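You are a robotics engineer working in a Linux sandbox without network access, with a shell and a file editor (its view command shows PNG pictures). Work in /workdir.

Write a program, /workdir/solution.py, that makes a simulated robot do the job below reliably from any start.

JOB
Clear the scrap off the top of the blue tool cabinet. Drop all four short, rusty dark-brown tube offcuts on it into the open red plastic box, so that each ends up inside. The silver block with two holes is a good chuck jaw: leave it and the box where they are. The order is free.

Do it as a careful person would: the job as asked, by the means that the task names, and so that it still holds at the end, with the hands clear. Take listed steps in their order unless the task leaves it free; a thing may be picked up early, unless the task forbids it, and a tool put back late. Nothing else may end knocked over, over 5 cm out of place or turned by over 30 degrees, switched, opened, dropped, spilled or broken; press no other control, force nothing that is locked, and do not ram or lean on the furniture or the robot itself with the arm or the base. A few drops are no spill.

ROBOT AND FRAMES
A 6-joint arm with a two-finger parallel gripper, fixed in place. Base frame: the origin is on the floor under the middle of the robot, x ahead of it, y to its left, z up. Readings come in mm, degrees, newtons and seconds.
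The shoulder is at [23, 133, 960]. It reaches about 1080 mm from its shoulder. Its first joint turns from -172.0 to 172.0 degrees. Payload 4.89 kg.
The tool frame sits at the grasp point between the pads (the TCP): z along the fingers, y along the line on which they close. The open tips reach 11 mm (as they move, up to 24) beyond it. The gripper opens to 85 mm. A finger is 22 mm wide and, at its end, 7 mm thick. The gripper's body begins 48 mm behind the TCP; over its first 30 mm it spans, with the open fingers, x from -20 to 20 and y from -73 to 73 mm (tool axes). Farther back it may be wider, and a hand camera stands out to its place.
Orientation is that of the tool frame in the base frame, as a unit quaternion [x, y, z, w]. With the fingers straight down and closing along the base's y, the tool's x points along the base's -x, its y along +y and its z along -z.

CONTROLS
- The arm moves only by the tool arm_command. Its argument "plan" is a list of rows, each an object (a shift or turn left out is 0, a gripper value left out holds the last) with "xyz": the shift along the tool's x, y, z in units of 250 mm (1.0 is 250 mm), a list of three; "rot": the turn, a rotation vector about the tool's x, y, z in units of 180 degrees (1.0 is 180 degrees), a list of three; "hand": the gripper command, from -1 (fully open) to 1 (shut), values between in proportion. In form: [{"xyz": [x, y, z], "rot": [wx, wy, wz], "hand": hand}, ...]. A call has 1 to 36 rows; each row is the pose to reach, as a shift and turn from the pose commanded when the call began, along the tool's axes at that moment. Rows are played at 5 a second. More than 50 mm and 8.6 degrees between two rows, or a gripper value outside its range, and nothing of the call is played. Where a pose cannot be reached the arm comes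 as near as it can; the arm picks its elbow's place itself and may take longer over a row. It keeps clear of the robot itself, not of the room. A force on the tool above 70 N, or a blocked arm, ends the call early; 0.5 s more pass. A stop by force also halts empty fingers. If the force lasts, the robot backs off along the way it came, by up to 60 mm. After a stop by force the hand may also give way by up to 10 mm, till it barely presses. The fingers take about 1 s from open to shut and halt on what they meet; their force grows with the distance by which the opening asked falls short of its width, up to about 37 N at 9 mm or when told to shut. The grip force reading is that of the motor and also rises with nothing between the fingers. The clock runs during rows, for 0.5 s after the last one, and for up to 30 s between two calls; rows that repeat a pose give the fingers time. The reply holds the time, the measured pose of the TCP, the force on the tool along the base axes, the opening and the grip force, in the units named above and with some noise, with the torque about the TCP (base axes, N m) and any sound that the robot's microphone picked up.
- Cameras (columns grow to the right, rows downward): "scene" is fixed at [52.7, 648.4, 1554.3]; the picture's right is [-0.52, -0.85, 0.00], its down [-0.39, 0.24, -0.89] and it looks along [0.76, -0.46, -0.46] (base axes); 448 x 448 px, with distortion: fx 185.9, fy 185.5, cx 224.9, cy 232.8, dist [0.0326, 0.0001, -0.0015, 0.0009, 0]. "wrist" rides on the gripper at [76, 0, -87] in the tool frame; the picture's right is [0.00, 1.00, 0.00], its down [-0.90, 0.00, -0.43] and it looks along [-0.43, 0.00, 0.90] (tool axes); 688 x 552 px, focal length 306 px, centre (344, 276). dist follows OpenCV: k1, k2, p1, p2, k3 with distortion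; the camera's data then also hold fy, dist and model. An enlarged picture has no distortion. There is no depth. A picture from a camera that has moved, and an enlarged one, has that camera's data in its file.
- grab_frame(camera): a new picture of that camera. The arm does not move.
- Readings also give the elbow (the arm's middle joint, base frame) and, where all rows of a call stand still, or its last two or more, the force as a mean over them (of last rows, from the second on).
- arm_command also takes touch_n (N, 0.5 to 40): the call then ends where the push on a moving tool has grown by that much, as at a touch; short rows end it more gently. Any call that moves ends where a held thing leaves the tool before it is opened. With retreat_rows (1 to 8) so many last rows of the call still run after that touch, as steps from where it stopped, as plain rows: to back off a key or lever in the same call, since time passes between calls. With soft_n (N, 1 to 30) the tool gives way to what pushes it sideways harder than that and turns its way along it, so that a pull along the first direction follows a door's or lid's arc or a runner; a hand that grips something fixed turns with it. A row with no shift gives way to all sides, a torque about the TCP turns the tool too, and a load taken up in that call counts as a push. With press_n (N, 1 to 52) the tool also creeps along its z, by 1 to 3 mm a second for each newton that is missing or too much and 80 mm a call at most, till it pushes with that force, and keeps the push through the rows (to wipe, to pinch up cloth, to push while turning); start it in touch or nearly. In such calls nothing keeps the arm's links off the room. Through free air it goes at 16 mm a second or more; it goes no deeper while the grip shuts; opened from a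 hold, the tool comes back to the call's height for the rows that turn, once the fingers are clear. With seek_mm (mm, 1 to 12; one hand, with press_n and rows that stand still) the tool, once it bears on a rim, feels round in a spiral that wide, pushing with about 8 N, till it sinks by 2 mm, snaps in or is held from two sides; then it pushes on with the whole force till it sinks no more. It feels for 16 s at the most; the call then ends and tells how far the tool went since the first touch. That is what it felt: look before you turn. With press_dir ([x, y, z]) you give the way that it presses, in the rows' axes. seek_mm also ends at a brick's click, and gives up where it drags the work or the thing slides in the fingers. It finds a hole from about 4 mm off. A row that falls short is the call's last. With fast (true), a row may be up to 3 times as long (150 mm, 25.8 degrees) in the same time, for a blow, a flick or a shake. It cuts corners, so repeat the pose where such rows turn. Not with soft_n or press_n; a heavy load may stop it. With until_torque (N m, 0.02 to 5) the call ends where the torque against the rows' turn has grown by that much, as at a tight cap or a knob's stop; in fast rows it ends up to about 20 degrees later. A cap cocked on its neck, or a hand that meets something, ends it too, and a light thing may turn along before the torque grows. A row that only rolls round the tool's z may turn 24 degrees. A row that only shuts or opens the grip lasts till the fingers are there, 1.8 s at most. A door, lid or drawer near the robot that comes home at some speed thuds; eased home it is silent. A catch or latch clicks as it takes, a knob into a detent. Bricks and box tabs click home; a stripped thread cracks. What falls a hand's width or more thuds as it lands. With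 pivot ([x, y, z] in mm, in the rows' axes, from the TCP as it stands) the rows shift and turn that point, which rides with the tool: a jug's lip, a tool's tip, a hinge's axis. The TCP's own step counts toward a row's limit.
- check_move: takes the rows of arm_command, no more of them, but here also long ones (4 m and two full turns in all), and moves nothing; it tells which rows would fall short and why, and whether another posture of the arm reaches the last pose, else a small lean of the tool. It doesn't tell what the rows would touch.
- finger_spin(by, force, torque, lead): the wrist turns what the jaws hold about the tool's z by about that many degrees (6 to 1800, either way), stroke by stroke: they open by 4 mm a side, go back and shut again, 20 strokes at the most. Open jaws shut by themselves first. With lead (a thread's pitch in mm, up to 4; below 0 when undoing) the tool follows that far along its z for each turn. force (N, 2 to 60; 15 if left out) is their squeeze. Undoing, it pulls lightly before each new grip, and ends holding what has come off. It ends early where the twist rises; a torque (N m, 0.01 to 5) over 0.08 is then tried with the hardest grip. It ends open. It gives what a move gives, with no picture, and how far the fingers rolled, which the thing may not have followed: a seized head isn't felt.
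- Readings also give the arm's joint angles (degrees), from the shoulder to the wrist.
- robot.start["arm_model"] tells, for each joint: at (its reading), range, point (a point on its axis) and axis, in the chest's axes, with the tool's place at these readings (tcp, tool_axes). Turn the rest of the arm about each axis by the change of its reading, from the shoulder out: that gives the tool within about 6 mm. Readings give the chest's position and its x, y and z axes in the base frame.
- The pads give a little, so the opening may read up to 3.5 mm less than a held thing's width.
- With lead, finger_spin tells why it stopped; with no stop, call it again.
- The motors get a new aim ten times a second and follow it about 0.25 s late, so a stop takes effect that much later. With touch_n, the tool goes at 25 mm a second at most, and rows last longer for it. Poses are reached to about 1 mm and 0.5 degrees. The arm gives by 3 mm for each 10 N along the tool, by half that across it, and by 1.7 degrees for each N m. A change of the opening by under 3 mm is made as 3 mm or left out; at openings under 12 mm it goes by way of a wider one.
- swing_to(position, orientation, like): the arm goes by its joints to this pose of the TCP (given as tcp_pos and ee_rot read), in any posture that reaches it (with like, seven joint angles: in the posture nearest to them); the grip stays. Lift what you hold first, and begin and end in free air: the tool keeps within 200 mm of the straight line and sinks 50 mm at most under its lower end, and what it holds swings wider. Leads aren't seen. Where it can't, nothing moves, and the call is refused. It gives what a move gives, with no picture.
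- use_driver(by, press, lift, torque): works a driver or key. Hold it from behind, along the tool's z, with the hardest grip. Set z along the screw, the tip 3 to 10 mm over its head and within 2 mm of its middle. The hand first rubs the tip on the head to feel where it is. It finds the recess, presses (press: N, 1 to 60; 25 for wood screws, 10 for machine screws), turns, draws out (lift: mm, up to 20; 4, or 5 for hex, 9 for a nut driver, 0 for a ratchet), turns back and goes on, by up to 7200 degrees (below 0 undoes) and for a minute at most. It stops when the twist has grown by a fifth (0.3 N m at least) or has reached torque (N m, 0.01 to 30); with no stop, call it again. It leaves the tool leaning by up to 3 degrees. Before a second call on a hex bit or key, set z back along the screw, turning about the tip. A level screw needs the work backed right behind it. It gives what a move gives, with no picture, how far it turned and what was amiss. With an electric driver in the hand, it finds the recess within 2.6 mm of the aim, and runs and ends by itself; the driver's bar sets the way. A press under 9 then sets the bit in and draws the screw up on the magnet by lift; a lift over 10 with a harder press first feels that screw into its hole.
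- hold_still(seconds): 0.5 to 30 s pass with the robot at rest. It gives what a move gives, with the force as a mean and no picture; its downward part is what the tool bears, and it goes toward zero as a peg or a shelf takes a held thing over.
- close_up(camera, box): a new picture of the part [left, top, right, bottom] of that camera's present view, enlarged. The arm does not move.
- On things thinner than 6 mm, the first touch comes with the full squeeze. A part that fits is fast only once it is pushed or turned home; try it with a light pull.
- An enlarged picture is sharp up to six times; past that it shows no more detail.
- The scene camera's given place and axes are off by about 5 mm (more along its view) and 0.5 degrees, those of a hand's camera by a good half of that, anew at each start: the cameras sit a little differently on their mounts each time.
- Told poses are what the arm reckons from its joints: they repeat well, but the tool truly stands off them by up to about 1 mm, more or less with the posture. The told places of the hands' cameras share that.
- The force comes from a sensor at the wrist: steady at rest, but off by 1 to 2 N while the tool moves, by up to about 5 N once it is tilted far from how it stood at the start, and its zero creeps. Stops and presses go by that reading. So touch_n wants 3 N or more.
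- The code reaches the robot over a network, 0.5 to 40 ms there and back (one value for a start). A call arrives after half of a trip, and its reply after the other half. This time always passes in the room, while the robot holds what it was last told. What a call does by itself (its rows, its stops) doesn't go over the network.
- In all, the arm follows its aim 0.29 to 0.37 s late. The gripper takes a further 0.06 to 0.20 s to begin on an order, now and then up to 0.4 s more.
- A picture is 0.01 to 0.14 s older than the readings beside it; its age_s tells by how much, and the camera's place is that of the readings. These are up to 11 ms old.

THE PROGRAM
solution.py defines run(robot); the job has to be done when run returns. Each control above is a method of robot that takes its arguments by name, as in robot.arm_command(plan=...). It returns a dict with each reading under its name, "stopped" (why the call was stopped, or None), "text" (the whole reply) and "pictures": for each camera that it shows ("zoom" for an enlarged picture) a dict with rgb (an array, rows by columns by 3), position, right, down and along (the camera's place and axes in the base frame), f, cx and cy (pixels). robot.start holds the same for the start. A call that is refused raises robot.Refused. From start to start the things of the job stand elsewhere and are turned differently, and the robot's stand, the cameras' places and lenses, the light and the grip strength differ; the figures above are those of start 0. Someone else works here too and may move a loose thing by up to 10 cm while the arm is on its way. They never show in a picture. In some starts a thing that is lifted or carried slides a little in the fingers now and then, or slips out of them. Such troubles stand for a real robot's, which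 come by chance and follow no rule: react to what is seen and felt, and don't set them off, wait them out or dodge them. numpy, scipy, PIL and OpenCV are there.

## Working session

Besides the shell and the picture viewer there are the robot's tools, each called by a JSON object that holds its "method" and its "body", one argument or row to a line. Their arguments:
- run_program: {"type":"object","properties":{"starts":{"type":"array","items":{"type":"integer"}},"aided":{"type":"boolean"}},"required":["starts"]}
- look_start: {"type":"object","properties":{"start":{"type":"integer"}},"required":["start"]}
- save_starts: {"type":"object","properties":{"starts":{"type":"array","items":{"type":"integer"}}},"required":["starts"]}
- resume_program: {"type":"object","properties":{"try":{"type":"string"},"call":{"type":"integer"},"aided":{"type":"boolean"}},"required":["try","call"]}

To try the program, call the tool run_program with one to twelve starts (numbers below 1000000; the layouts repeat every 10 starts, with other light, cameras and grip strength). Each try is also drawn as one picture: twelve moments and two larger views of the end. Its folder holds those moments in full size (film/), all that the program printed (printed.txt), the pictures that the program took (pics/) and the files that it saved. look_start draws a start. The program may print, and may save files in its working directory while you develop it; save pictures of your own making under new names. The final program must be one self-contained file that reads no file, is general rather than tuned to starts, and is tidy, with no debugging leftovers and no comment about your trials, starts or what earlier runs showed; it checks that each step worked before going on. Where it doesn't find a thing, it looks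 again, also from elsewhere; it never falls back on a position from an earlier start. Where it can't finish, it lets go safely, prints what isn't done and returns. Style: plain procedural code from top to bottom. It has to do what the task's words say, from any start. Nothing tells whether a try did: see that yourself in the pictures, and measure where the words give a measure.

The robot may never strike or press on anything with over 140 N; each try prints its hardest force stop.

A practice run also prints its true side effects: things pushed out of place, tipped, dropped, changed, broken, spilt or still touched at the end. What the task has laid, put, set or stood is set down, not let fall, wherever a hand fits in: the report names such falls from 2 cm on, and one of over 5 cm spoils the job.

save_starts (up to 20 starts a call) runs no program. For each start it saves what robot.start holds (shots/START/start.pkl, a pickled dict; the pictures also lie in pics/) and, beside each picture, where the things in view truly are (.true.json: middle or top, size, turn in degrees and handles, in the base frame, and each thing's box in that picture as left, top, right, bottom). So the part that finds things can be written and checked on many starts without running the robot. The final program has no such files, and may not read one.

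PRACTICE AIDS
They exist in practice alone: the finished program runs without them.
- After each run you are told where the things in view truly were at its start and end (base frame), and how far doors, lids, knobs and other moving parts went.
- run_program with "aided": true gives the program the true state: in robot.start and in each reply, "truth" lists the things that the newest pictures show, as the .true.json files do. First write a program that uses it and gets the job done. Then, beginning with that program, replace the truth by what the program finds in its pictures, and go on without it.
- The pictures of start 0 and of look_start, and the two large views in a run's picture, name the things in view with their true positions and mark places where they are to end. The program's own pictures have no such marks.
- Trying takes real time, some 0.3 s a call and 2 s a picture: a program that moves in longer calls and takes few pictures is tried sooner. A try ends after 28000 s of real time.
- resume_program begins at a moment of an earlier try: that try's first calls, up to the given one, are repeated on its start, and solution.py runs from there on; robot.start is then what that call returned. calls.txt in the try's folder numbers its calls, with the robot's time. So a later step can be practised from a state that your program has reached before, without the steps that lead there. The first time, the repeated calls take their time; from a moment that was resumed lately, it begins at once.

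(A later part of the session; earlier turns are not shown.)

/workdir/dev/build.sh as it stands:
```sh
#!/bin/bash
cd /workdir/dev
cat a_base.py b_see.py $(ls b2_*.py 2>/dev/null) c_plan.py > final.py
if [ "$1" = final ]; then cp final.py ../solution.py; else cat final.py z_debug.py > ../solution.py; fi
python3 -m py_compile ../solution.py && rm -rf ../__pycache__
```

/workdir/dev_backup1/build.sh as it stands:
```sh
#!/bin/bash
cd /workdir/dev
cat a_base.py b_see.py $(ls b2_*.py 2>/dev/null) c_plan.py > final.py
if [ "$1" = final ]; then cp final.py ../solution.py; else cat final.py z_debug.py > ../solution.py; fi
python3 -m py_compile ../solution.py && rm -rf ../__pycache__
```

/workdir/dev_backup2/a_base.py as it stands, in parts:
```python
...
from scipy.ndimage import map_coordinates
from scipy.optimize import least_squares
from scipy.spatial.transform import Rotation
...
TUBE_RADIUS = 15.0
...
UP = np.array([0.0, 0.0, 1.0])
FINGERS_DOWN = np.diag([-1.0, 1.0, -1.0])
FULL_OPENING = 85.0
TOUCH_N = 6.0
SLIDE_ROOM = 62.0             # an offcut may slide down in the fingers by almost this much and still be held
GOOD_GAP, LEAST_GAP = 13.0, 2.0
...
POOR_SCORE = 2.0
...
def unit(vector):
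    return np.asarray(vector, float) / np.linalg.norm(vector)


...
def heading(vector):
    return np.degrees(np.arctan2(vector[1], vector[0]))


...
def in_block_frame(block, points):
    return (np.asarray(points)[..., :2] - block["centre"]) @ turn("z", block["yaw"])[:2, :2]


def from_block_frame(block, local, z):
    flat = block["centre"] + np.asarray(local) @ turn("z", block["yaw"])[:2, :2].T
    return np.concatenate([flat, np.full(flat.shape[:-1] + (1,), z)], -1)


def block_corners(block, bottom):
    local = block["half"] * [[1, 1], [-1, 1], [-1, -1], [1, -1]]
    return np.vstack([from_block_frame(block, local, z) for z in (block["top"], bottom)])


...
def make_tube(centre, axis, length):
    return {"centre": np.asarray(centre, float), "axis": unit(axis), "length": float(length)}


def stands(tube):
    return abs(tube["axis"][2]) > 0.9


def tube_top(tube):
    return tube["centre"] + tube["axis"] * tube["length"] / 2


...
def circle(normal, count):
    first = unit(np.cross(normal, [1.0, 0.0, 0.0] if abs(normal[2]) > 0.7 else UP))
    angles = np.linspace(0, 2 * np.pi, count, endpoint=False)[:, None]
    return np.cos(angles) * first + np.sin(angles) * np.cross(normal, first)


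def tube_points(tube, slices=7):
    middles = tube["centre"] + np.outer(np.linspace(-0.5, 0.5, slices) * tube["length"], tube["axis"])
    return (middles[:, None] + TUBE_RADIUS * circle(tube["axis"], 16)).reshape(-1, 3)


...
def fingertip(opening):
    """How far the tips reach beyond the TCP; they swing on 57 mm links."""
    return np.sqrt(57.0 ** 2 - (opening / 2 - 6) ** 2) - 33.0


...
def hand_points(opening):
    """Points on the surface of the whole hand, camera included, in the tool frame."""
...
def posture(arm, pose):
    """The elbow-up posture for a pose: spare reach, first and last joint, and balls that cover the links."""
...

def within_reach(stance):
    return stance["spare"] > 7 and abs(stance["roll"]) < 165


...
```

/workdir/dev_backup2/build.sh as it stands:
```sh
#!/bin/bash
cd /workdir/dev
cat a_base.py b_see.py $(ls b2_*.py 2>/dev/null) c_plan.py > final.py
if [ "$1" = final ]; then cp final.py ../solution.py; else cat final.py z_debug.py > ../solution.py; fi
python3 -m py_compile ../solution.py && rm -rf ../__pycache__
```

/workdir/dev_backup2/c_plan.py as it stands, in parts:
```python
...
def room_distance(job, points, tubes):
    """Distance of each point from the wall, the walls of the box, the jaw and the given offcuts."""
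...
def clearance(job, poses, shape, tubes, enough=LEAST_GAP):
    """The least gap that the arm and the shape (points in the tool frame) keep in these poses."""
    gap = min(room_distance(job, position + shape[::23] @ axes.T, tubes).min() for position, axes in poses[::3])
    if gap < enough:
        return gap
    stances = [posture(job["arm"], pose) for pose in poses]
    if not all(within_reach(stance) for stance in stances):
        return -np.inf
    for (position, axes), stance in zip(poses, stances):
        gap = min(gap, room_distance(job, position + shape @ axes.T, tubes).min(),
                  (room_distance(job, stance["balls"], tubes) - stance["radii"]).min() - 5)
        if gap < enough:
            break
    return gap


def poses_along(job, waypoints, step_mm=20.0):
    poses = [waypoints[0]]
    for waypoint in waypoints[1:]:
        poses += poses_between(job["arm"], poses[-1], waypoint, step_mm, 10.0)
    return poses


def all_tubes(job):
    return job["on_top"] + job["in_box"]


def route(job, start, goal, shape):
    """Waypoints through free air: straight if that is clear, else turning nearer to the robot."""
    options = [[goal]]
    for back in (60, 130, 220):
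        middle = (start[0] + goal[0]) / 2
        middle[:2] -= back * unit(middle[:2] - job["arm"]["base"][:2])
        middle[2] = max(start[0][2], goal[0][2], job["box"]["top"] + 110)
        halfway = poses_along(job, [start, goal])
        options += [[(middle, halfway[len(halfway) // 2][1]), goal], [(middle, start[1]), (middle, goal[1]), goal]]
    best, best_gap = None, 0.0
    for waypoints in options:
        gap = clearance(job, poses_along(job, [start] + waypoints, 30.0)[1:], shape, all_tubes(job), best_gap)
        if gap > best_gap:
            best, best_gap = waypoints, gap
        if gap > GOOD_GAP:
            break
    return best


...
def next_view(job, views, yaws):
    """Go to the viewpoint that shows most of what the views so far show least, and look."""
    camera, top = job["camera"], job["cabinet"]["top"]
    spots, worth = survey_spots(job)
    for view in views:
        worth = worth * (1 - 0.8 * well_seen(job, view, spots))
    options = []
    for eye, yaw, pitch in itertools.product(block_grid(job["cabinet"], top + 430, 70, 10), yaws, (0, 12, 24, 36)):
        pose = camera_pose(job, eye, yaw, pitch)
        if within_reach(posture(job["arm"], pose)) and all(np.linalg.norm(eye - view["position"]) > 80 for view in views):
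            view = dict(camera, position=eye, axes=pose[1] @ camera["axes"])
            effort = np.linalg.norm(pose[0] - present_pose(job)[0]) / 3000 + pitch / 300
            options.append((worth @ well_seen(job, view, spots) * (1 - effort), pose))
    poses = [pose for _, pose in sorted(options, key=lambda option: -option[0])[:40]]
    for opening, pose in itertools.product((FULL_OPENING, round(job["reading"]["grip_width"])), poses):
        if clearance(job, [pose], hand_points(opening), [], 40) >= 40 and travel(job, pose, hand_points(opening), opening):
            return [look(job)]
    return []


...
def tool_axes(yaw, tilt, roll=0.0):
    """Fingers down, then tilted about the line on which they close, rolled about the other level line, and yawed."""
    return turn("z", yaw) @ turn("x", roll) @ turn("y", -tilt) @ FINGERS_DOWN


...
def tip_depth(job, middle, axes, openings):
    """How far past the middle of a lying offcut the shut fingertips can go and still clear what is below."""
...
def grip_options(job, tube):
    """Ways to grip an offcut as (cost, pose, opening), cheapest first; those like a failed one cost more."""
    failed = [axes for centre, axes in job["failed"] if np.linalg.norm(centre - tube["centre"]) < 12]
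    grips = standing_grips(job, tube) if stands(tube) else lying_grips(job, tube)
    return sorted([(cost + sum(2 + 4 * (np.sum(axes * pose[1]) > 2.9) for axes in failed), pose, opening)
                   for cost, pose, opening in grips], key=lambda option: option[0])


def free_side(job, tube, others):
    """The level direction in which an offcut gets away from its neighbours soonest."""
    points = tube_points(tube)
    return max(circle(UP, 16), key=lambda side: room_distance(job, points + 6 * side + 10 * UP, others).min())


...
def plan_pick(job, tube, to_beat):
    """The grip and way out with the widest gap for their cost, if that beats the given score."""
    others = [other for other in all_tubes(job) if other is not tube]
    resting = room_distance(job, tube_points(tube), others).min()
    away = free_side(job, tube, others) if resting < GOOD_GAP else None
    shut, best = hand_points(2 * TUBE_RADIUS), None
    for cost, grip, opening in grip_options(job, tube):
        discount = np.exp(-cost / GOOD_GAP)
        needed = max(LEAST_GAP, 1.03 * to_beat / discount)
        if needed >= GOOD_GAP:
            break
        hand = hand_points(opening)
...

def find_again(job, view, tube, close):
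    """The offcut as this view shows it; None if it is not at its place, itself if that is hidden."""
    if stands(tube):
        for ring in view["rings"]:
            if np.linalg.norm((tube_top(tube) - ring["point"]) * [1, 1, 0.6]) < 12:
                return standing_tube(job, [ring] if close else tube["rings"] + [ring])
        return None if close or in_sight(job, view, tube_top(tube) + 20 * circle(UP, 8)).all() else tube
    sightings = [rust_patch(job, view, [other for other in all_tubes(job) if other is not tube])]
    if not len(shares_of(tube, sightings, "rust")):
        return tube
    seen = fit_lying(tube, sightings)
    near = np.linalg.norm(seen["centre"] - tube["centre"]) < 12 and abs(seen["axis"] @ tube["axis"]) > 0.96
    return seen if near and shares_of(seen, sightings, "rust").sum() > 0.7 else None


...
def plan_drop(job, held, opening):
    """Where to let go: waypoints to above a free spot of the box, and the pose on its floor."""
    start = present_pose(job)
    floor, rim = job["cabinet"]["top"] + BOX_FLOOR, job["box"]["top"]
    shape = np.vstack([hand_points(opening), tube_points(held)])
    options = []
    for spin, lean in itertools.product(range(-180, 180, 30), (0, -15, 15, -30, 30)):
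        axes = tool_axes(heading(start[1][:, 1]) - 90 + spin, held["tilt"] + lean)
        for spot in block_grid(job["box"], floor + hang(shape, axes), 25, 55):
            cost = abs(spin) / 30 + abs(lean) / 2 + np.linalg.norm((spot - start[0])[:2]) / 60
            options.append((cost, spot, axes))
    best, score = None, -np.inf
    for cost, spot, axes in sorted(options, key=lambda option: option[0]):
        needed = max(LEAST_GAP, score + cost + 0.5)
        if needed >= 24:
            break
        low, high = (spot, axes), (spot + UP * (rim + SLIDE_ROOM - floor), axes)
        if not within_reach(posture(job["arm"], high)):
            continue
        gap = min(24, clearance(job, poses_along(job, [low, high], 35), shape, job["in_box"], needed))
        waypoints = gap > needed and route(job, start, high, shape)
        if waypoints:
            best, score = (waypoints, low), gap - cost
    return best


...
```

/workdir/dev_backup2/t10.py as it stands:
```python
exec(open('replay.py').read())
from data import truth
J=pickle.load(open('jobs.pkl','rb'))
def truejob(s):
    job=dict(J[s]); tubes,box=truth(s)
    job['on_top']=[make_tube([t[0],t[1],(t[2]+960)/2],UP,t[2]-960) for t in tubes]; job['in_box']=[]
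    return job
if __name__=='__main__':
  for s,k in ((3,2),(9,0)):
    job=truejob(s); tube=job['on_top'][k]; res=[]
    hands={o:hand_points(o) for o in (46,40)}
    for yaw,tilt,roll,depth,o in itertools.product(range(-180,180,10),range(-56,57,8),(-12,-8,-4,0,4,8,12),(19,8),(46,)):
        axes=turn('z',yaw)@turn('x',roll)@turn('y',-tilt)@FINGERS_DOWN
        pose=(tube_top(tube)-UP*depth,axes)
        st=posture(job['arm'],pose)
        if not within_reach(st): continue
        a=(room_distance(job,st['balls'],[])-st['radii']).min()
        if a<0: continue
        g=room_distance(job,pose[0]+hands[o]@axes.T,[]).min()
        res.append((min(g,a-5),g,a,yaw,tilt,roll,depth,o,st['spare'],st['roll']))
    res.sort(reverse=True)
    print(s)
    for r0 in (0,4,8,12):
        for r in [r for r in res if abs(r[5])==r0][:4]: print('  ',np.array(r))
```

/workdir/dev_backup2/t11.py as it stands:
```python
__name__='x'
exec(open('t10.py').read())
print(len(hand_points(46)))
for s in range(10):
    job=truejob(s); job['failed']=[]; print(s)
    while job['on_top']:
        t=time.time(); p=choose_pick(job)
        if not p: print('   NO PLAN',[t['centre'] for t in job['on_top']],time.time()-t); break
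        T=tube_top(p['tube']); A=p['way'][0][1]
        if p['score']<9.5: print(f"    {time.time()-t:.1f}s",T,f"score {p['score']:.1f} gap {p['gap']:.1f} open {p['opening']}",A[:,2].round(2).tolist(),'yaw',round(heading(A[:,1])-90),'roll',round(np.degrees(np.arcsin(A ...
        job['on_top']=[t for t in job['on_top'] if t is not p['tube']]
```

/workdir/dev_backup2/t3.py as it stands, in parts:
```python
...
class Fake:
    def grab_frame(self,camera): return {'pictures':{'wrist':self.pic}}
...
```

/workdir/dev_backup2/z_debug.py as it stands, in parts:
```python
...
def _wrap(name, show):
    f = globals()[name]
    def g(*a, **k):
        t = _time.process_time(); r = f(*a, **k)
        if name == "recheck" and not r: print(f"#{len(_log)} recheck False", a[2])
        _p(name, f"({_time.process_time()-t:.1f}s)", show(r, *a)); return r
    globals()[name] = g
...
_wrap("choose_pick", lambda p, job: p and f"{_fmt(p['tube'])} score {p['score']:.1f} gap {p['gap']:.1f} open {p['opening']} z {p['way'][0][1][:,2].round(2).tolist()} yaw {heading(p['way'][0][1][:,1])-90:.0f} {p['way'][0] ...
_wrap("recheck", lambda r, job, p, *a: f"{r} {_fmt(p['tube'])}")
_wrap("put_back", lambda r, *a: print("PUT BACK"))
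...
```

```bash
cd /workdir/dev; python3 - <<'E'
import re
a=open('a_base.py').read()
a=a.replace('''def within_reach(stance):
    return stance["spare"] > 7 and abs(stance["roll"]) < 165
''','''def reach_margin(stance):
    """Positive for a posture that stays clear of the stretched elbow and of the last joint's stops."""
    return min(stance["spare"] - 7, 165 - abs(stance["roll"]))
''')
a=a.replace("from scipy.optimize import least_squares","from scipy.optimize import differential_evolution, least_squares")
open('a_base.py','w').write(a)
c=open('c_plan.py').read()
c=c.replace('''    if not all(within_reach(stance) for stance in stances):
        return -np.inf
''','''    margin = min(reach_margin(stance) for stance in stances)
    if margin < 0:
        return min(gap, margin)
''')
c=c.replace('''if within_reach(posture(job["arm"], pose)) and all(''','''if reach_margin(posture(job["arm"], pose)) > 0 and all(''')
c=c.replace('''if not within_reach(posture(job["arm"], high)):''','''if reach_margin(posture(job["arm"], high)) < 0:''')
c=c.replace('''def route(job, start''','''def other_tubes(job, tube):
    return [other for other in all_tubes(job) if other is not tube]


def route(job, start''')
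c=c.replace("[other for other in all_tubes(job) if other is not tube])]","other_tubes(job, tube))]")
c=c.replace("        others = [other for other in all_tubes(job) if other is not tube]\n        allowed","        others = other_tubes(job, tube)\n        allowed")
i,j=c.index('def free_side'),c.index('def find_again')
c=c[:i]+'''def way_out(job, tube, grip, first, second, lean):
    """From the grip to just above the offcut, then leaning over on to where it hangs higher than the box."""
    position, axes = grip
    heights = tube_points(tube)[:, 2]
    rise = heights.max() + 34 - position[2]
    climb = job["box"]["top"] + SLIDE_ROOM - heights.min() - rise
    above = position + rise * first
    return [grip, (above, axes), (above + climb * second, Rotation.from_rotvec(lean, degrees=True).as_matrix() @ axes)]


def usual_ways(job, tube, grip):
    """Ways out: away from a close neighbour, towards the cabinet's middle, straight up, or back to the robot."""
    position, axes = grip
    points, others, inner = tube_points(tube), other_tubes(job, tube), job["cabinet"]["half"] - 110
    inward = from_block_frame(job["cabinet"], in_block_frame(job["cabinet"], position).clip(-inner, inner), position[2]) - position
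    homeward = np.append(unit(job["arm"]["base"][:2] - position[:2]), 0)
    backward = axes[:, 2] / axes[2, 2]
    options = [(UP, UP + inward / 180, 0), (UP, UP + inward / 450, 0), (UP, UP, 0), (UP, backward, 0),
               (UP, UP + 0.6 * homeward, 0), (backward, backward, 0), (UP, UP, 12), (UP, UP + 0.15 * homeward, 22)]
    if room_distance(job, points, others).min() < GOOD_GAP:
        away = max(circle(UP, 16), key=lambda side: room_distance(job, points + 6 * side + 10 * UP, others).min())
        options.insert(0, (UP + 0.12 * away, UP + 0.15 * away, 0))
    return [way_out(job, tube, grip, first, second, lean * np.cross(UP, homeward)) for first, second, lean in options]


def way_gap(job, tube, way, opening, needed):
    """The least gap on the way in with open fingers and on the way out with the offcut."""
    others, poses = other_tubes(job, tube), poses_along(job, way, 15)
    gap = clearance(job, poses, hand_points(opening), others + [tube], needed)
    if gap > needed:
        gap = min(gap, clearance(job, poses, hand_points(2 * TUBE_RADIUS), others, needed))
    if gap > needed:
        load = (tube_points(tube) - way[0][0]) @ way[0][1]
        passing = [room_distance(job, position + load @ axes.T, others).min() for position, axes in poses]
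        gap = gap if min(passing) > passing[0] - 0.5 else min(gap, *passing)
    return gap


def plan_pick(job, tube, to_beat):
    """The grip and way out with the widest gap for their cost, if that beats the given score."""
    best = None
    for cost, grip, opening in grip_options(job, tube):
        discount = np.exp(-cost / GOOD_GAP)
        needed = max(LEAST_GAP, 1.03 * to_beat / discount)
        if needed >= GOOD_GAP:
            break
        widest = min(GOOD_GAP, clearance(job, [grip], hand_points(opening), other_tubes(job, tube), needed))
        if widest <= needed:
            continue
        for way in usual_ways(job, tube, grip):
            gap = min(widest, way_gap(job, tube, way, opening, needed))
            if gap > needed:
                needed, to_beat = gap + 0.3, gap * discount
                best = {"score": to_beat, "gap": gap, "tube": tube, "opening": opening, "way": way}
            if needed >= widest:
                break
    return best


def search_pick(job, tube):
    """For a spot too tight for the usual grips: search freely for a grip that fits, then for its way out."""
    opening = 44

    def grip_of(yaw, tilt, roll, place):
        if stands(tube):
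            return 99, (tube_top(tube) - UP * min(19 + 11 * place, tube["length"] - 31), tool_axes(yaw, tilt, 0.6 * roll))
        half = 180 * round(yaw / 180)
        axes = tool_axes(heading(tube["axis"]) + half + (yaw - half) / 9, tilt, roll)
        middle = tube["centre"] + place * (tube["length"] / 2 - 7) * tube["axis"]
        depth = tip_depth(job, middle, axes, (30, opening))
        return depth - 1.5, (middle + (depth - fingertip(30)) * axes[:, 2], axes)

    def grip_gap(values):
        margin, grip = grip_of(*values)
        return min(4 * margin, clearance(job, [grip], hand_points(opening), other_tubes(job, tube), -10))

    def way_of(values):
        return way_out(job, tube, grip_of(*values[:4])[1], UP, UP + [*values[4:6], 0], values[6:])

    options = {"seed": len(job["failed"]), "polish": False, "tol": 0.03}
    limits = np.array([220, 60, 26, 1])
    grip = differential_evolution(lambda values: -grip_gap(values), np.outer(limits, [-1, 1]), "" or (), "rand1bin", 60, **options)
    if -grip.fun < 0:
        return None
    near = (grip.x[:, None] + np.outer([12, 15, 15, 1], [-1, 1])).clip(-limits[:, None], limits[:, None])
    bounds = np.vstack([near, np.outer([1.5, 1.5, 30, 30, 20], [-1, 1])])
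    whole = differential_evolution(lambda values: -min(4 * grip_of(*values[:4])[0], way_gap(job, tube, way_of(values), opening, -5)), bounds, maxiter=40, popsize=6, **options)
    if -whole.fun > LEAST_GAP:
        return {"score": -whole.fun / 2, "gap": -whole.fun, "tube": tube, "opening": opening, "way": way_of(whole.x), "g": -grip.fun}


def choose_pick(job):
    """The plan for the offcut that is easiest to get at."""
    best = None
    for tube in job["on_top"]:
        best = plan_pick(job, tube, best["score"] if best else 0.0) or best
    return best


'''+c[j:]
open('c_plan.py','w').write(c)
E
./build.sh
cat > t24.py <<'E'
__name__='x'
exec(open('replay.py').read())
start,log,snaps=load('016_start99')
job=snaps[-1][1]; job['cabinet']['top']=960.
for y in (-420,-370,-325,-275,-228,-150):
    row=[]
    for x in (835,845,855,865,885):
        job['on_top']=[make_tube([x,y,985],UP,50)]; t=time.time(); p=search_pick(job,job['on_top'][0])
        row.append(f"{p['g']:4.1f} {p['gap']:4.1f} {time.time()-t:3.0f}s" if p else f"  --      {time.time()-t:3.0f}s")
    print(y,' | '.join(row),flush=True)
E
cat > t25.py <<'E'
__name__='x'
exec(open('t10.py').read())
n=ok=0
for f in (1,2):
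  for s,t,score in pickle.load(open(f'lying_{f}.pkl','rb')):
    if score is None:
        job=truejob(s); job['failed']=[]; job['on_top']=[t]
        if choose_pick(job): continue
        slot=t['centre'][0]>block_corners(job['box'],0)[:,0].max()-5 and t['centre'][1]<block_corners(job['box'],0)[:,1].max()
        t0=time.time(); p=search_pick(job,t); n+=1; ok+=bool(p)
        if p or not slot: print(s,'slot' if slot else '',t['length'],t['centre'][:2],f"@{heading(t['axis']):.0f} {time.time()-t0:.0f}s",p and (round(p['gap'],1),p['way'][0][1][:,2]),flush=True)
print(n,ok)
E
timeout 560 python3 t24.py > /tmp/a.txt & timeout 560 python3 t25.py > /tmp/b.txt; wait; cat /tmp/a.txt /tmp/b.txt
```

```text
-420   --        3s |   --        2s |   --        2s |   --        2s |   --        2s
-370   --        3s |   --        3s |   --       60s |   --       44s |  4.8  2.7  68s
-325   --        3s |   --       78s |   --       78s |  5.5  4.1  58s |  7.3  5.1  66s
0  90.0 [696.2 -20.7] @165 64s None
1  90.0 [901.7 -15.1] @179 2s None
1  50.0 [909.  -10.4] @167 2s None
1  90.0 [751.4 -15.4] @180 2s None
2 slot 58.0 [793.3 -93.6] @83 52s (np.float64(4.8), array([ 0. , -0.5, -0.9]))
2  90.0 [785.4 -76.4] @146 33s (np.float64(3.8), array([-0.1, -0.1, -1. ]))
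3  90.0 [557.  -92.8] @90 3s None
3  58.0 [921.  -21.9] @92 42s (np.float64(6.5), array([ 0.1, -0.7, -0.6]))
3  90.0 [753.8 -23.4] @180 2s None
3  90.0 [630.4 -14.7] @15 61s (np.float64(6.4), array([ 0.9,  0.1, -0.5]))
4 slot 58.0 [796.5 -97.4] @89 44s (np.float64(2.9), array([-0.1, -0.9, -0.5]))
6  90.0 [827.5 -24.7] @-180 2s None
6  90.0 [ 683.4 -462.3] @-180 3s None
8  90.0 [ 800.8 -500.1] @158 52s (np.float64(4.4), array([ 0.3,  0.1, -0.9]))
8  50.0 [ 864.9 -501.4] @123 2s None
8  90.0 [762.2 -48.1] @23 56s (np.float64(5.1), array([-0.2,  0.3, -0.9]))
```

```bash
cd /workdir/dev; python3 - <<'E'
c=open('c_plan.py').read()
i,j=c.index('def search_pick'),c.index('def choose_pick')
c=c[:i]+'''def any_grip(job, tube, yaw, tilt, roll, place):
    """The grip with these angles, at a place from -1 to 1 along the offcut; None if the tips stay too high."""
    if stands(tube):
        return tube_top(tube) - UP * min(19 + 11 * place, tube["length"] - 31), tool_axes(yaw, tilt, 0.6 * roll)
    square = 180 * round(yaw / 180)
    axes = tool_axes(heading(tube["axis"]) + square + (yaw - square) / 9, tilt, roll)
    middle = tube["centre"] + place * (tube["length"] / 2 - 7) * tube["axis"]
    depth = tip_depth(job, middle, axes, (2 * TUBE_RADIUS, NARROW_OPENING))
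    return (middle + (depth - fingertip(2 * TUBE_RADIUS)) * axes[:, 2], axes) if depth > 1.5 else None


def search_pick(job, tube):
    """For a spot too tight for the usual grips: search freely for a grip that fits, then for its way out."""
    hand, others = hand_points(NARROW_OPENING), other_tubes(job, tube)

    def widest(gap, limits, strategy):
        found = differential_evolution(lambda values: -gap(values), np.outer(limits, [-1, 1]), strategy=strategy,
                                       maxiter=60, popsize=12, tol=0.03, seed=len(job["failed"]), polish=False)
        return found.x, -found.fun

    def grip_gap(values):
        grip = any_grip(job, tube, *values)
        return clearance(job, way_out(job, tube, grip, UP, UP, 0 * UP)[:2], hand, others, -10) if grip else -1000.0

    def way(values):
        return way_out(job, tube, grip, UP, UP + [*values[:2], 0], values[2:])

    values, gap = widest(grip_gap, [220, 60, 26, 1], "rand1bin")
    if gap < LEAST_GAP:
        return None
    grip = any_grip(job, tube, *values)
    g = gap
    values, _ = widest(lambda values: clearance(job, poses_along(job, way(values)[1:], 25), hand, others, -5),
                       [1.5, 1.5, 30, 30, 20], "best1bin")
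    gap = way_gap(job, tube, way(values), NARROW_OPENING, LEAST_GAP)
    return {"score": gap / 2, "gap": gap, "tube": tube, "opening": NARROW_OPENING, "way": way(values), "g": g, "v": values}


'''+c[j:]
open('c_plan.py','w').write(c)
a=open('a_base.py').read()
a=a.replace("FULL_OPENING = 85.0\n","FULL_OPENING, NARROW_OPENING = 85.0, 44.0\n")
open('a_base.py','w').write(a)
E
./build.sh
timeout 570 python3 t24.py > /tmp/a.txt & timeout 570 python3 t25.py > /tmp/b.txt; wait; cat /tmp/a.txt /tmp/b.txt
```

```text
-420   --        3s |   --        3s |   --        3s |   --        3s |   --        3s
-370   --        4s |   --        3s |   --        3s |   --        3s |  3.3  3.3  11s
-325   --        4s |   --        4s |  3.1  1.8  14s |  5.5  2.3  12s |  6.5  5.3  11s
-275   --        4s |  3.3  3.3  17s |  5.1  4.0  15s |  7.2  0.9  14s |  8.8  1.6  14s
-228   --        4s |  3.6  3.6  14s |  6.9  3.3  17s |  9.4  6.8  19s |  9.1  0.6  14s
-150  4.2  4.2  16s |  7.6  0.4  17s |  9.9  0.4  17s | 12.3  2.9  18s | 11.2  0.7  13s
0  90.0 [696.2 -20.7] @165 3s None
1  90.0 [901.7 -15.1] @179 2s None
1  50.0 [909.  -10.4] @167 2s None
1  90.0 [751.4 -15.4] @180 2s None
2 slot 58.0 [793.3 -93.6] @83 8s (np.float64(-3.0), array([-0.1, -0.8, -0.6]))
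2  90.0 [785.4 -76.4] @146 2s None
3  90.0 [557.  -92.8] @90 1s None
3  58.0 [921.  -21.9] @92 7s (np.float64(-3.0), array([ 0.2, -0.8, -0.5]))
3  90.0 [753.8 -23.4] @180 2s None
3  90.0 [630.4 -14.7] @15 6s (np.float64(4.9), array([ 0.6,  0.1, -0.8]))
6  90.0 [827.5 -24.7] @-180 2s None
6  90.0 [ 683.4 -462.3] @-180 1s None
8  90.0 [ 800.8 -500.1] @158 7s (np.float64(4.8), array([ 0.3,  0.2, -0.9]))
8  50.0 [ 864.9 -501.4] @123 2s None
8  90.0 [762.2 -48.1] @23 7s (np.float64(-0.9), array([-0.3,  0.2, -0.9]))
9 slot 50.0 [ 894.8 -349.6] @86 15s (np.float64(2.5), array([ 0.2, -0.3, -0.9]))
9 slot 90.0 [ 877.4 -357.6] @68 12s (np.float64(3.8), array([ 0.1, -0.3, -0.9]))
9 slot 58.0 [ 831.6 -283. ] @45 9s (np.float64(3.4), array([-0.1, -0.4, -0.9]))
9 slot 50.0 [815.7 -74.8] @136 12s (np.float64(2.5), array([-0.2, -0.3, -0.9]))
2  74.0 [627.3  -1.6] @25 7s (np.float64(3.2), array([ 0.4,  0. , -0.9]))
6  74.0 [799.1 -16.2] @165 3s None
6  74.0 [909.5  29.1] @93 5s (np.float64(2.2), array([ 0.3,  0.1, -0.9]))
8  90.0 [ 726.9 -471. ] @8 3s None
8  58.0 [ 717.  -463.6] @-166 3s None
8  90.0 [ 690.3 -130.1] @-178 3s None
8  50.0 [ 903.1 -474.8] @93 1s None
8  90.0 [ 688.5 -118.3] @176 3s None
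9 slot 90.0 [ 846.7 -311. ] @41 12s (np.float64(5.0), array([ 0. , -0.4, -0.9]))
84 12
```

```bash
cd /workdir/dev; pgrep -fa "t2[45].py"; sed -n '/^def any_grip/,/^def find_again/p' c_plan.py; sed -n '/^def move_one/,/^def clear_cabinet/p' c_plan.py
```

```text
def any_grip(job, tube, yaw, tilt, roll, place):
    """The grip with these angles, at a place from -1 to 1 along the offcut; None if the tips stay too high."""
    if stands(tube):
        return tube_top(tube) - UP * min(19 + 11 * place, tube["length"] - 31), tool_axes(yaw, tilt, 0.6 * roll)
    square = 180 * round(yaw / 180)
    axes = tool_axes(heading(tube["axis"]) + square + (yaw - square) / 9, tilt, roll)
    middle = tube["centre"] + place * (tube["length"] / 2 - 7) * tube["axis"]
    depth = tip_depth(job, middle, axes, (2 * TUBE_RADIUS, NARROW_OPENING))
    return (middle + (depth - fingertip(2 * TUBE_RADIUS)) * axes[:, 2], axes) if depth > 1.5 else None


def search_pick(job, tube):
    """For a spot too tight for the usual grips: search freely for a grip that fits, then for its way out."""
    hand, others = hand_points(NARROW_OPENING), other_tubes(job, tube)

    def widest(gap, limits, strategy):
        found = differential_evolution(lambda values: -gap(values), np.outer(limits, [-1, 1]), strategy=strategy,
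                                       maxiter=60, popsize=12, tol=0.03, seed=len(job["failed"]), polish=False)
        return found.x, -found.fun

    def grip_gap(values):
        grip = any_grip(job, tube, *values)
        return clearance(job, way_out(job, tube, grip, UP, UP, 0 * UP)[:2], hand, others, -10) if grip else -1000.0

    def way(values):
        return way_out(job, tube, grip, UP, UP + [*values[:2], 0], values[2:])

    values, gap = widest(grip_gap, [220, 60, 26, 1], "rand1bin")
    if gap < LEAST_GAP:
        return None
    grip = any_grip(job, tube, *values)
    g = gap
    values, _ = widest(lambda values: clearance(job, poses_along(job, way(values)[1:], 25), hand, others, -5),
                       [1.5, 1.5, 30, 30, 20], "best1bin")
    gap = way_gap(job, tube, way(values), NARROW_OPENING, LEAST_GAP)
    return {"score": gap / 2, "gap": gap, "tube": tube, "opening": NARROW_OPENING, "way": way(values), "g": g, "v": values}


def choose_pick(job):
    """The plan for the offcut that is easiest to get at."""
    best = None
    for tube in job["on_top"]:
        best = plan_pick(job, tube, best["score"] if best else 0.0) or best
    return best


def find_again(job, view, tube, close):
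def move_one(job):
    """Make one attempt to get an offcut into the box, or at least to free one. False if there is no way."""
    plan = choose_pick(job)
    score = plan["score"] if plan else 0.0
    path = score < POOR_SCORE and job["pushes"] < MOST_PUSHES and plan_push(job, score)
    if path:
        job["pushes"] += 1
        push(job, path)
        return True
    if plan is None:
        return False
    held = pick(job, plan)
    if held is None:
        job["failed"].append((plan["tube"]["centre"], plan["way"][0][1]))
        return True
    deliver(job, held)
    if holds_something(job):
        travel(job, plan["way"][2], np.vstack([hand_points(2 * TUBE_RADIUS), tube_points(held)]))
        put_back(job, plan)
    return True


def clear_cabinet(job):
```

```bash
cd /workdir/dev; python3 - <<'E'
c=open('c_plan.py').read()
i,j=c.index('def search_pick'),c.index('def choose_pick')
c=c[:i]+'''def maximise(gap, limits, seed, **effort):
    """The values within plus or minus the limits that give the widest gap, and that gap."""
    found = differential_evolution(lambda values: -gap(values), np.outer(limits, [-1, 1]), seed=seed, polish=False, **effort)
    return found.x, -found.fun


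def search_pick(job, tube):
    """For a spot too tight for the usual grips: search freely for a grip that fits, then for its way out."""
    def way(low, high):
        grip = any_grip(job, tube, *low[:4])
        first = grip and UP + abs(low[4]) * (grip[1][:, 2] / grip[1][2, 2] - UP)
        return grip and way_out(job, tube, grip, first, UP + [*high[:2], 0], high[2:])

    def low_gap(values):
        poses = way(values, np.zeros(5))
        return clearance(job, poses_along(job, poses[:2], 25), hand, all_tubes(job), -10) if poses else -1000.0

    hand, seed = hand_points(NARROW_OPENING), len(job["failed"])
    low, gap = maximise(low_gap, [220, 60, 26, 1, 1], seed, strategy="rand1bin", popsize=12, maxiter=80)
    g = gap
    if gap < LEAST_GAP:
        return None
    high, gap = maximise(lambda values: way_gap(job, tube, way(low, values), NARROW_OPENING, 0), [1.5, 1.5, 30, 30, 20],
                         seed, popsize=6, maxiter=30)
    return {"score": gap / 2, "gap": gap, "tube": tube, "opening": NARROW_OPENING, "way": way(low, high), "g": g}


'''+c[j:]
open('c_plan.py','w').write(c)
E
./build.sh; sed -i 's/(round(p\[.gap.\],1),/(round(p["g"],1),round(p["gap"],1),/' t25.py
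timeout 570 python3 t24.py > /tmp/a.txt & timeout 570 python3 t25.py > /tmp/b.txt; wait; cat /tmp/a.txt /tmp/b.txt
```

```text
-420   --       12s |   --       11s |   --       11s |   --       11s |   --       10s
-370   --       13s |   --       13s |   --       12s |   --       12s |  2.6  2.6  22s
-325   --       15s |   --       15s |   --       14s |  3.8  3.8  25s |  5.7  5.7  24s
-275   --       18s |   --       17s |   --       16s |  6.5  6.5  30s |  6.9  6.7  35s
-228   --       19s |  3.4  3.4  35s |  6.0  6.0  37s |  7.2  7.2  40s |  7.0  7.0  28s
0  90.0 [696.2 -20.7] @165 9s None
1  90.0 [901.7 -15.1] @179 8s None
1  50.0 [909.  -10.4] @167 8s None
1  90.0 [751.4 -15.4] @180 8s None
2 slot 58.0 [793.3 -93.6] @83 23s (np.float64(6.9), np.float64(5.9), array([-0.1, -0.8, -0.6]))
2  90.0 [785.4 -76.4] @146 17s (np.float64(4.3), np.float64(4.3), array([-0.1, -0.2, -1. ]))
3  90.0 [557.  -92.8] @90 4s None
3  58.0 [921.  -21.9] @92 18s (np.float64(7.1), np.float64(0.4), array([ 0.1, -0.8, -0.7]))
3  90.0 [753.8 -23.4] @180 9s None
3  90.0 [630.4 -14.7] @15 16s (np.float64(6.6), np.float64(5.4), array([ 0.8,  0.1, -0.6]))
4 slot 58.0 [796.5 -97.4] @89 24s (np.float64(3.0), np.float64(0.5), array([-0.1, -0.8, -0.5]))
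6  90.0 [827.5 -24.7] @-180 9s None
6  90.0 [ 683.4 -462.3] @-180 4s None
8  90.0 [ 800.8 -500.1] @158 17s (np.float64(7.0), np.float64(7.0), array([ 0.3,  0.3, -0.9]))
8  50.0 [ 864.9 -501.4] @123 23s (np.float64(2.2), np.float64(2.2), array([ 0.4,  0.1, -0.9]))
8  90.0 [762.2 -48.1] @23 19s (np.float64(5.1), np.float64(5.1), array([-0.3,  0.3, -0.9]))
9 slot 90.0 [ 877.4 -357.6] @68 25s (np.float64(5.5), np.float64(5.5), array([ 0.1, -0.3, -0.9]))
9 slot 58.0 [ 831.6 -283. ] @45 19s (np.float64(3.5), np.float64(3.5), array([-0.1, -0.3, -0.9]))
9 slot 74.0 [ 839.2 -305.2] @-37 15s (np.float64(2.3), np.float64(2.3), array([-0. , -0.3, -0.9]))
9 slot 50.0 [815.7 -74.8] @136 18s (np.float64(4.0), np.float64(4.0), array([-0.2, -0.4, -0.9]))
```

```bash
cd /workdir/dev; cat > t26.py <<'E'
__name__='x'
exec(open('replay.py').read())
import sys
from scipy.optimize import minimize
start,log,snaps=load('016_start99')
job=snaps[-1][1]; job['cabinet']['top']=960.; job['in_box']=[]
hand=hand_points(44.); print(len(hand))
limits=np.array([220,60,26,1,1.])
def make(tube):
    job['on_top']=[tube]
    def f(low):
        grip = any_grip(job, tube, *low[:4])
        first = UP + abs(low[4]) * (grip[1][:, 2] / grip[1][2, 2] - UP)
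        w=way_out(job, tube, grip, first, UP, 0*UP)
        return clearance(job, poses_along(job, w[:2], 30), hand, all_tubes(job), -10)
    return f
def sectors(f):
    best=(-99,None)
    for y in range(-180,180,45):
        b=np.outer(limits,[-1,1]); b[0]=y,y+45
        r=differential_evolution(lambda v:-f(v),b,seed=0,polish=False,popsize=4,maxiter=24,tol=0.02)
        if -r.fun>best[0]: best=(-r.fun,r.x)
    return best
def climb(f):
    rng=np.random.default_rng(0)
    pool=[(f(v),v) for v in rng.uniform(-1,1,(600,5))*limits]
    for keep,spread,tries in ((30,.15,25),(16,.08,50),(8,.04,80),(4,.02,120),(2,.01,150)):
        pool=sorted(pool,key=lambda p:-p[0])[:keep]
        for k in range(keep):
            for _ in range(tries):
                v=(pool[k][1]+spread*rng.normal(size=5)*limits*[.4,1,2,4,3]).clip(-limits,limits); g=f(v)
                if g>pool[k][0]: pool[k]=(g,v)
    return max(pool,key=lambda p:p[0])
def nm(f):
    rng=np.random.default_rng(0); res=[]
    for y in range(-165,180,30):
        seeds=rng.uniform(-1,1,(30,5))*limits*[15/220,.7,.7,1,.3]+[y,0,0,0,0]; x=max(seeds,key=f)
        r=minimize(lambda v:-f(v),x,method='Nelder-Mead',bounds=np.outer(limits,[-1,1]),options=dict(maxfev=150,initial_simplex=np.vstack([x,x-np.diag(np.sign(x)*[10,10,10,.6,.3])])))
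        res.append((-r.fun,r.x))
    res=sorted(res,key=lambda p:-p[0])[:3]; out=[]
    for g,x in res:
        for _ in range(2):
            r=minimize(lambda v:-f(v),x,method='Nelder-Mead',bounds=np.outer(limits,[-1,1]),options=dict(maxfev=200,initial_simplex=np.vstack([x,x-np.diag(np.sign(x)*[5,6,6,.5,.2])]))); x=r.x
        out.append((-r.fun,x))
    return max(out,key=lambda p:p[0])
for x,y in eval(sys.argv[1]):
    f=make(make_tube([x,y,985],UP,50))
    for m in (sectors,climb,nm):
        t=time.time(); g,v=m(f); print(x,y,m.__name__,round(g,1),v,f"{time.time()-t:.0f}s",flush=True)
E
python3 t26.py "[(853,-297),(855,-275),(845,-275),(865,-325)]" > /tmp/a.txt & python3 t26.py "[(855,-325),(870,-370),(835,-180),(845,-228)]" > /tmp/b.txt; wait; cat /tmp/a.txt /tmp/b.txt
```

```text
2212
853 -297 sectors 3.8 [-133.1   18.6   13.1    0.2   -0. ] 10s
853 -297 climb 3.3 [-136.1   15.5   15.7   -0.9    0.3] 9s
853 -297 nm 4.1 [-131.    20.7   11.5    0.3    0. ] 9s
855 -275 sectors 4.7 [-136.2    7.5    3.5   -0.6   -0. ] 10s
855 -275 climb 5.1 [-129.4   17.4    7.1   -0.6   -0. ] 9s
855 -275 nm 5.1 [-129.4   17.4    7.1   -0.9   -0.1] 10s
845 -275 sectors 1.1 [  3.5  -0.8 -20.6   0.2   0.1] 11s
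845 -275 climb 1.1 [ 3.4 -0.7  7.5 -0.9 -0.1] 9s
845 -275 nm 3.3 [-136.4   22.    14.1   -1.     0. ] 9s
865 -325 sectors 4.2 [-135.8    4.4   11.9    0.2   -0.3] 10s
865 -325 climb 4.5 [-135.8    4.2   10.7    0.9    0.3] 9s
865 -325 nm 4.2 [ 63.5 -25.3 -10.6  -0.7  -0.1] 10s
2212
855 -325 sectors 3.1 [-136.8   14.2   16.1    0.5   -0. ] 9s
855 -325 climb 2.2 [-135.6   16.1   19.8    0.4   -0.9] 8s
855 -325 nm 0.6 [ 3.4  2.8 -4.3 -0.4 -0.2] 9s
870 -370 sectors 2.4 [-122.9   16.3   18.8    0.5    0.8] 9s
870 -370 climb 2.6 [-136.6    4.6   18.1   -1.     0.6] 8s
870 -370 nm 2.6 [-122.8   16.3   18.3    0.8    0.9] 9s
835 -180 sectors 3.7 [-143.4   18.4    7.2   -0.1    0. ] 11s
835 -180 climb 3.9 [216.4  20.   12.4  -0.6   0. ] 10s
835 -180 nm 4.0 [-143.8   19.8   11.8   -0.8   -0. ] 10s
845 -228 sectors 4.5 [-139.3   13.4    6.1    0.6    0. ] 11s
845 -228 climb 4.7 [220.   13.6   7.7   0.9  -0. ] 10s
845 -228 nm 4.8 [-139.2   15.3    9.7    0.6    0. ] 10s
```

```bash
cd /workdir/dev; python3 - <<'E'
c=open('c_plan.py').read()
i,j=c.index('def maximise'),c.index('def find_again')
c=c[:i]+'''def maximise(job, gap, bounds):
    """The widest gap within the bounds and the values that give it; after a failed attempt it searches anew."""
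    found = differential_evolution(lambda values: -gap(values), bounds, popsize=5, maxiter=26, tol=0.02,
                                   seed=len(job["failed"]), polish=False)
    return -found.fun, found.x.tolist()


def search_pick(job, tube, to_beat):
    """For a spot too tight for the usual grips: search freely for a grip that fits, then for its way out."""
    def way(low, high):
        grip = any_grip(job, tube, *low[:4])
        first = grip and UP + low[4] * (grip[1][:, 2] / grip[1][2, 2] - UP)
        return grip and way_out(job, tube, grip, first, UP + [*high[:2], 0], high[2:])

    def low_gap(values):
        poses = way(values, np.zeros(5))
        if poses is None:
            return -1000.0
        return clearance(job, poses_along(job, poses[:2], 30), hand_points(NARROW_OPENING), all_tubes(job), -10)

    needed = max(LEAST_GAP, 2 * to_beat)
    sectors = [[(yaw, yaw + 45), (-60, 60), (-26, 26), (-1, 1), (0, 1)] for yaw in range(-180, 180, 45)]
    for gap, low in sorted([maximise(job, low_gap, bounds) for bounds in sectors], reverse=True)[:3]:
        if gap > needed:
            gap, high = maximise(job, lambda values: way_gap(job, tube, way(low, values), NARROW_OPENING, 0),
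                                 [(-1.5, 1.5)] * 2 + [(-30, 30)] * 3)
            if gap > needed:
                return {"score": gap / 2, "tube": tube, "opening": NARROW_OPENING, "way": way(low, high)}
    return None


def choose_pick(job):
    """The plan for the offcut that is easiest to get at."""
    best, score = None, 0.0
    for planner, tube in itertools.product((plan_pick, search_pick), job["on_top"]):
        if planner is plan_pick or score < POOR_SCORE:
            best = planner(job, tube, score) or best
            score = best["score"] if best else 0.0
    return best


'''+c[j:]
c=c.replace('''best = {"score": to_beat, "gap": gap, "tube"''','''best = {"score": to_beat, "tube"''')
open('c_plan.py','w').write(c)
z=open('z_debug.py').read()
z=z.replace(" gap {p['gap']:.1f}","")
z=z.replace('_wrap("recheck"','_wrap("search_pick", lambda p, *a: (print("search", p and round(2 * p["score"], 1)), p and p["score"])[1])\n_wrap("recheck"')
open('z_debug.py','w').write(z)
E
sed -i "s/ gap {p\['gap'\]:.1f}//" t11.py; ./build.sh; time python3 t11.py; cat x_lay2.py
```

```text
2212
0
1
2
3
    0.4s [ 959.   27. 1050.] score 9.0 open 58 [0.4, 0.08, -0.91] yaw 12 roll 0 depth 30 [ 869.8   26.7 1255.8] [0.4, 0.08, -0.91]
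4
    0.5s [ 553.  -51. 1018.] score 8.4 open 58 [0.03, -0.41, -0.91] yaw -86 roll 0 depth 27 [ 553.   -51.  1225.4] [0.03, -0.41, -0.91]
5
6
    0.8s [ 690.   -4. 1050.] score 9.0 open 58 [0.07, -0.4, -0.91] yaw -80 roll 0 depth 19 [ 690.    -4.  1263.9] [0.07, -0.4, -0.91]
7
8
9
    2.2s [ 885. -228. 1010.] score 5.5 open 46 [0.16, -0.23, -0.96] yaw -55 roll 0 depth 19 [ 885.  -228.  1225.7] [0.34, -0.28, -0.9]


# practice only: the longest offcut is laid down and rolled against the box
_deliver = deliver
_stage = [0]
def deliver(job, held):
    if held["length"] < 82 or _stage[0] > 1:
        return _deliver(job, held)
    shape = np.vstack([hand_points(58), tube_points(held)])
    y = block_corners(job["box"], 0)[:, 1].max()
    XX = job["jaw"]["centre"][0] - 85
    if abs(held["axis"][2]) > 0.5:
        axes = tool_axes(0, held["tilt"] + 40)
        spot = np.array([XX - 30, y + 110, job["cabinet"]["top"] - (shape @ axes[2]).min() + 6])
        travel(job, (spot + 210 * UP, axes), shape); move(job, [(spot, axes)]); set_grip(job, 70); move(job, [(spot + 210 * UP, axes)])
        return
    _stage[0] = 2
    axes = tool_axes(0, held["tilt"])
    spot = np.array([XX, y + 74, job["cabinet"]["top"] - (shape @ axes[2]).min() + 1])
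    travel(job, (spot + 210 * UP, axes), shape); move(job, [(spot, axes)], touch=True); set_grip(job, 50); move(job, [(spot + 210 * UP, axes)])
    axes = tool_axes(-90, 16)
    p = np.array([XX, y + 74, job["cabinet"]["top"] + 30 + 26.0])
    q = np.array([XX, y + 112, job["cabinet"]["top"] + 32.0])
    if job["jaw"]["centre"][1] - y < 135 and abs(job["jaw"]["centre"][0] - XX) < 110: q[2] += 0
    move(job, [(q + 210 * UP, axes)], 0); move(job, [(q, axes), (q - [0, 66, 0], axes)], touch=True)
    move(job, [(present_pose(job)[0] + [0, 10, 210], axes)])
XX = 760.0
_choose = choose_pick
def choose_pick(job):
    small = [t for t in job["on_top"] if t["length"] < 82]
    return _choose(job) if not small else max((plan_pick(job, t, 0.0) for t in small), key=lambda p: p["score"] if p else -1)
real	0m37.113s
user	0m36.829s
sys	0m0.104s
```

{"method": "run_program", "body": {
  "starts": [99]
}}

```text
start 99: the program ran to its end; ended at 260 s after 87 calls; force stops 0; side effects: none; picture: runs/018_start99/film.png
truly, at the start (base frame, mm): rusty offcut middle [885.0, -228.0, 985.0], turned -98.0 degrees; scrap box middle [650.0, -256.0, 1045.0], turned -177.0 degrees; rusty offcut middle [707.0, 6.0, 989.0], turned -58.0 degrees; rusty offcut middle [664.0, 129.0, 1005.0], turned -20.0 degrees; rusty offcut middle [549.0, 141.0, 997.0], turned 94.0 degrees
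truly, at the end (base frame, mm): rusty offcut middle [697.0, -372.0, 989.0], turned -132.0 degrees; scrap box middle [650.0, -256.0, 1045.0], turned -177.0 degrees; rusty offcut middle [638.0, -297.0, 993.0], turned -58.0 degrees; rusty offcut middle [688.0, -213.0, 1009.0], turned -20.0 degrees; rusty offcut middle [630.0, -164.0, 1001.0], turned 97.0 degrees
truly, parts that move: top tool cabinet drawer slides from 0 (shut) to 375 (open) mm: 0 at the start, 0 to 0 on the way, 0 at the end; second tool cabinet drawer slides from 0 (shut) to 375 (open) mm: 0 at the start, 0 to 0 on the way, 0 at the end; third tool cabinet drawer slides from 0 (shut) to 375 (open) mm: 0 at the start, 0 to 0 on the way, 0 at the end; fourth tool cabinet drawer slides from 0 (shut) to 375 (open) mm: 0 at the start, 0 to 0 on the way, 0 at the end
#13 [573.6, 105.6, 1154.9] w=0.0  the held thing left the too
Done: all 4 offcuts are in the box.
```

```bash
cd /workdir/dev; tail -4 ../runs/016_start99/calls.txt | cut -c1-200; python3 - <<'E'
import pickle
start,log,snaps=pickle.load(open('/workdir/runs/016_start99/log.pkl','rb'))
print(start.keys()); print(log[-1][0],log[-1][2].keys()); print(len(log))
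open('x_resume.py','w').write(f'''

_MODEL = {start["arm_model"]!r}
_geometry = arm_geometry
def arm_geometry(start):
    return _geometry(dict(start, **{{"arm_model": _MODEL, "chest position": {start["chest position"]!r}}}))
_survey1 = first_survey
def first_survey(job):
    job["lifted"] = 1
    job["reading"] = dict(job["robot"].hold_still(seconds=0.5), pictures=job["robot"].grab_frame(camera="wrist")["pictures"])
    return _survey1(job)
''')
E
cat final.py x_resume.py z_debug.py > ../solution.py; python3 -m py_compile ../solution.py; rm -rf ../__pycache__
```

```text
72 298.1 s arm_command
73 298.2 s grab_frame
74 303.4 s arm_command
75 303.4 s grab_frame
dict_keys(['stopped', 'text', 'time', 'tcp_pos', 'ee_rot', 'force', 'ft_torque', 'grip_width', 'grasp_force', 'joint angles', 'elbow', 'chest position', 'chest axes', 'pictures', 'arm_model'])
grab_frame dict_keys(['stopped', 'text', 'taken', 'pictures'])
75
```

{"method": "resume_program", "body": {
  "try": "016_start99",
  "call": 75
}}

```text
start 99: the program ran to its end; ended at 407 s after 28 calls; force stops 0; side effects: none; picture: runs/019_start99/film.png
truly, at the start (base frame, mm): rusty offcut middle [885.0, -228.0, 985.0], turned -98.0 degrees; scrap box middle [650.0, -256.0, 1045.0], turned -177.0 degrees; rusty offcut middle [707.0, 6.0, 989.0], turned -58.0 degrees; rusty offcut middle [664.0, 129.0, 1005.0], turned -20.0 degrees; rusty offcut middle [549.0, 141.0, 997.0], turned 94.0 degrees
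truly, at the end (base frame, mm): rusty offcut middle [583.0, -326.0, 989.0], turned -110.0 degrees; scrap box middle [650.0, -256.0, 1045.0], turned -177.0 degrees; rusty offcut middle [639.0, -294.0, 993.0], turned -57.0 degrees; rusty offcut middle [689.0, -214.0, 1009.0], turned -19.0 degrees; rusty offcut middle [631.0, -163.0, 1001.0], turned 96.0 degrees; soft chuck jaw middle [700.0, 74.0, 980.0], turned 0.0 degrees
truly, parts that move: top tool cabinet drawer slides from 0 (shut) to 375 (open) mm: 0 at the start, 0 to 0 on the way, 0 at the end; second tool cabinet drawer slides from 0 (shut) to 375 (open) mm: 0 at the start, 0 to 0 on the way, 0 at the end; third tool cabinet drawer slides from 0 (shut) to 375 (open) mm: 0 at the start, 0 to 0 on the way, 0 at the end; fourth tool cabinet drawer slides from 0 (shut) to 375 (open) mm: 0 at the start, 0 to 0 on the way, 0 at the end
search 3.9
push None
Done: all 4 offcuts are in the box.
```

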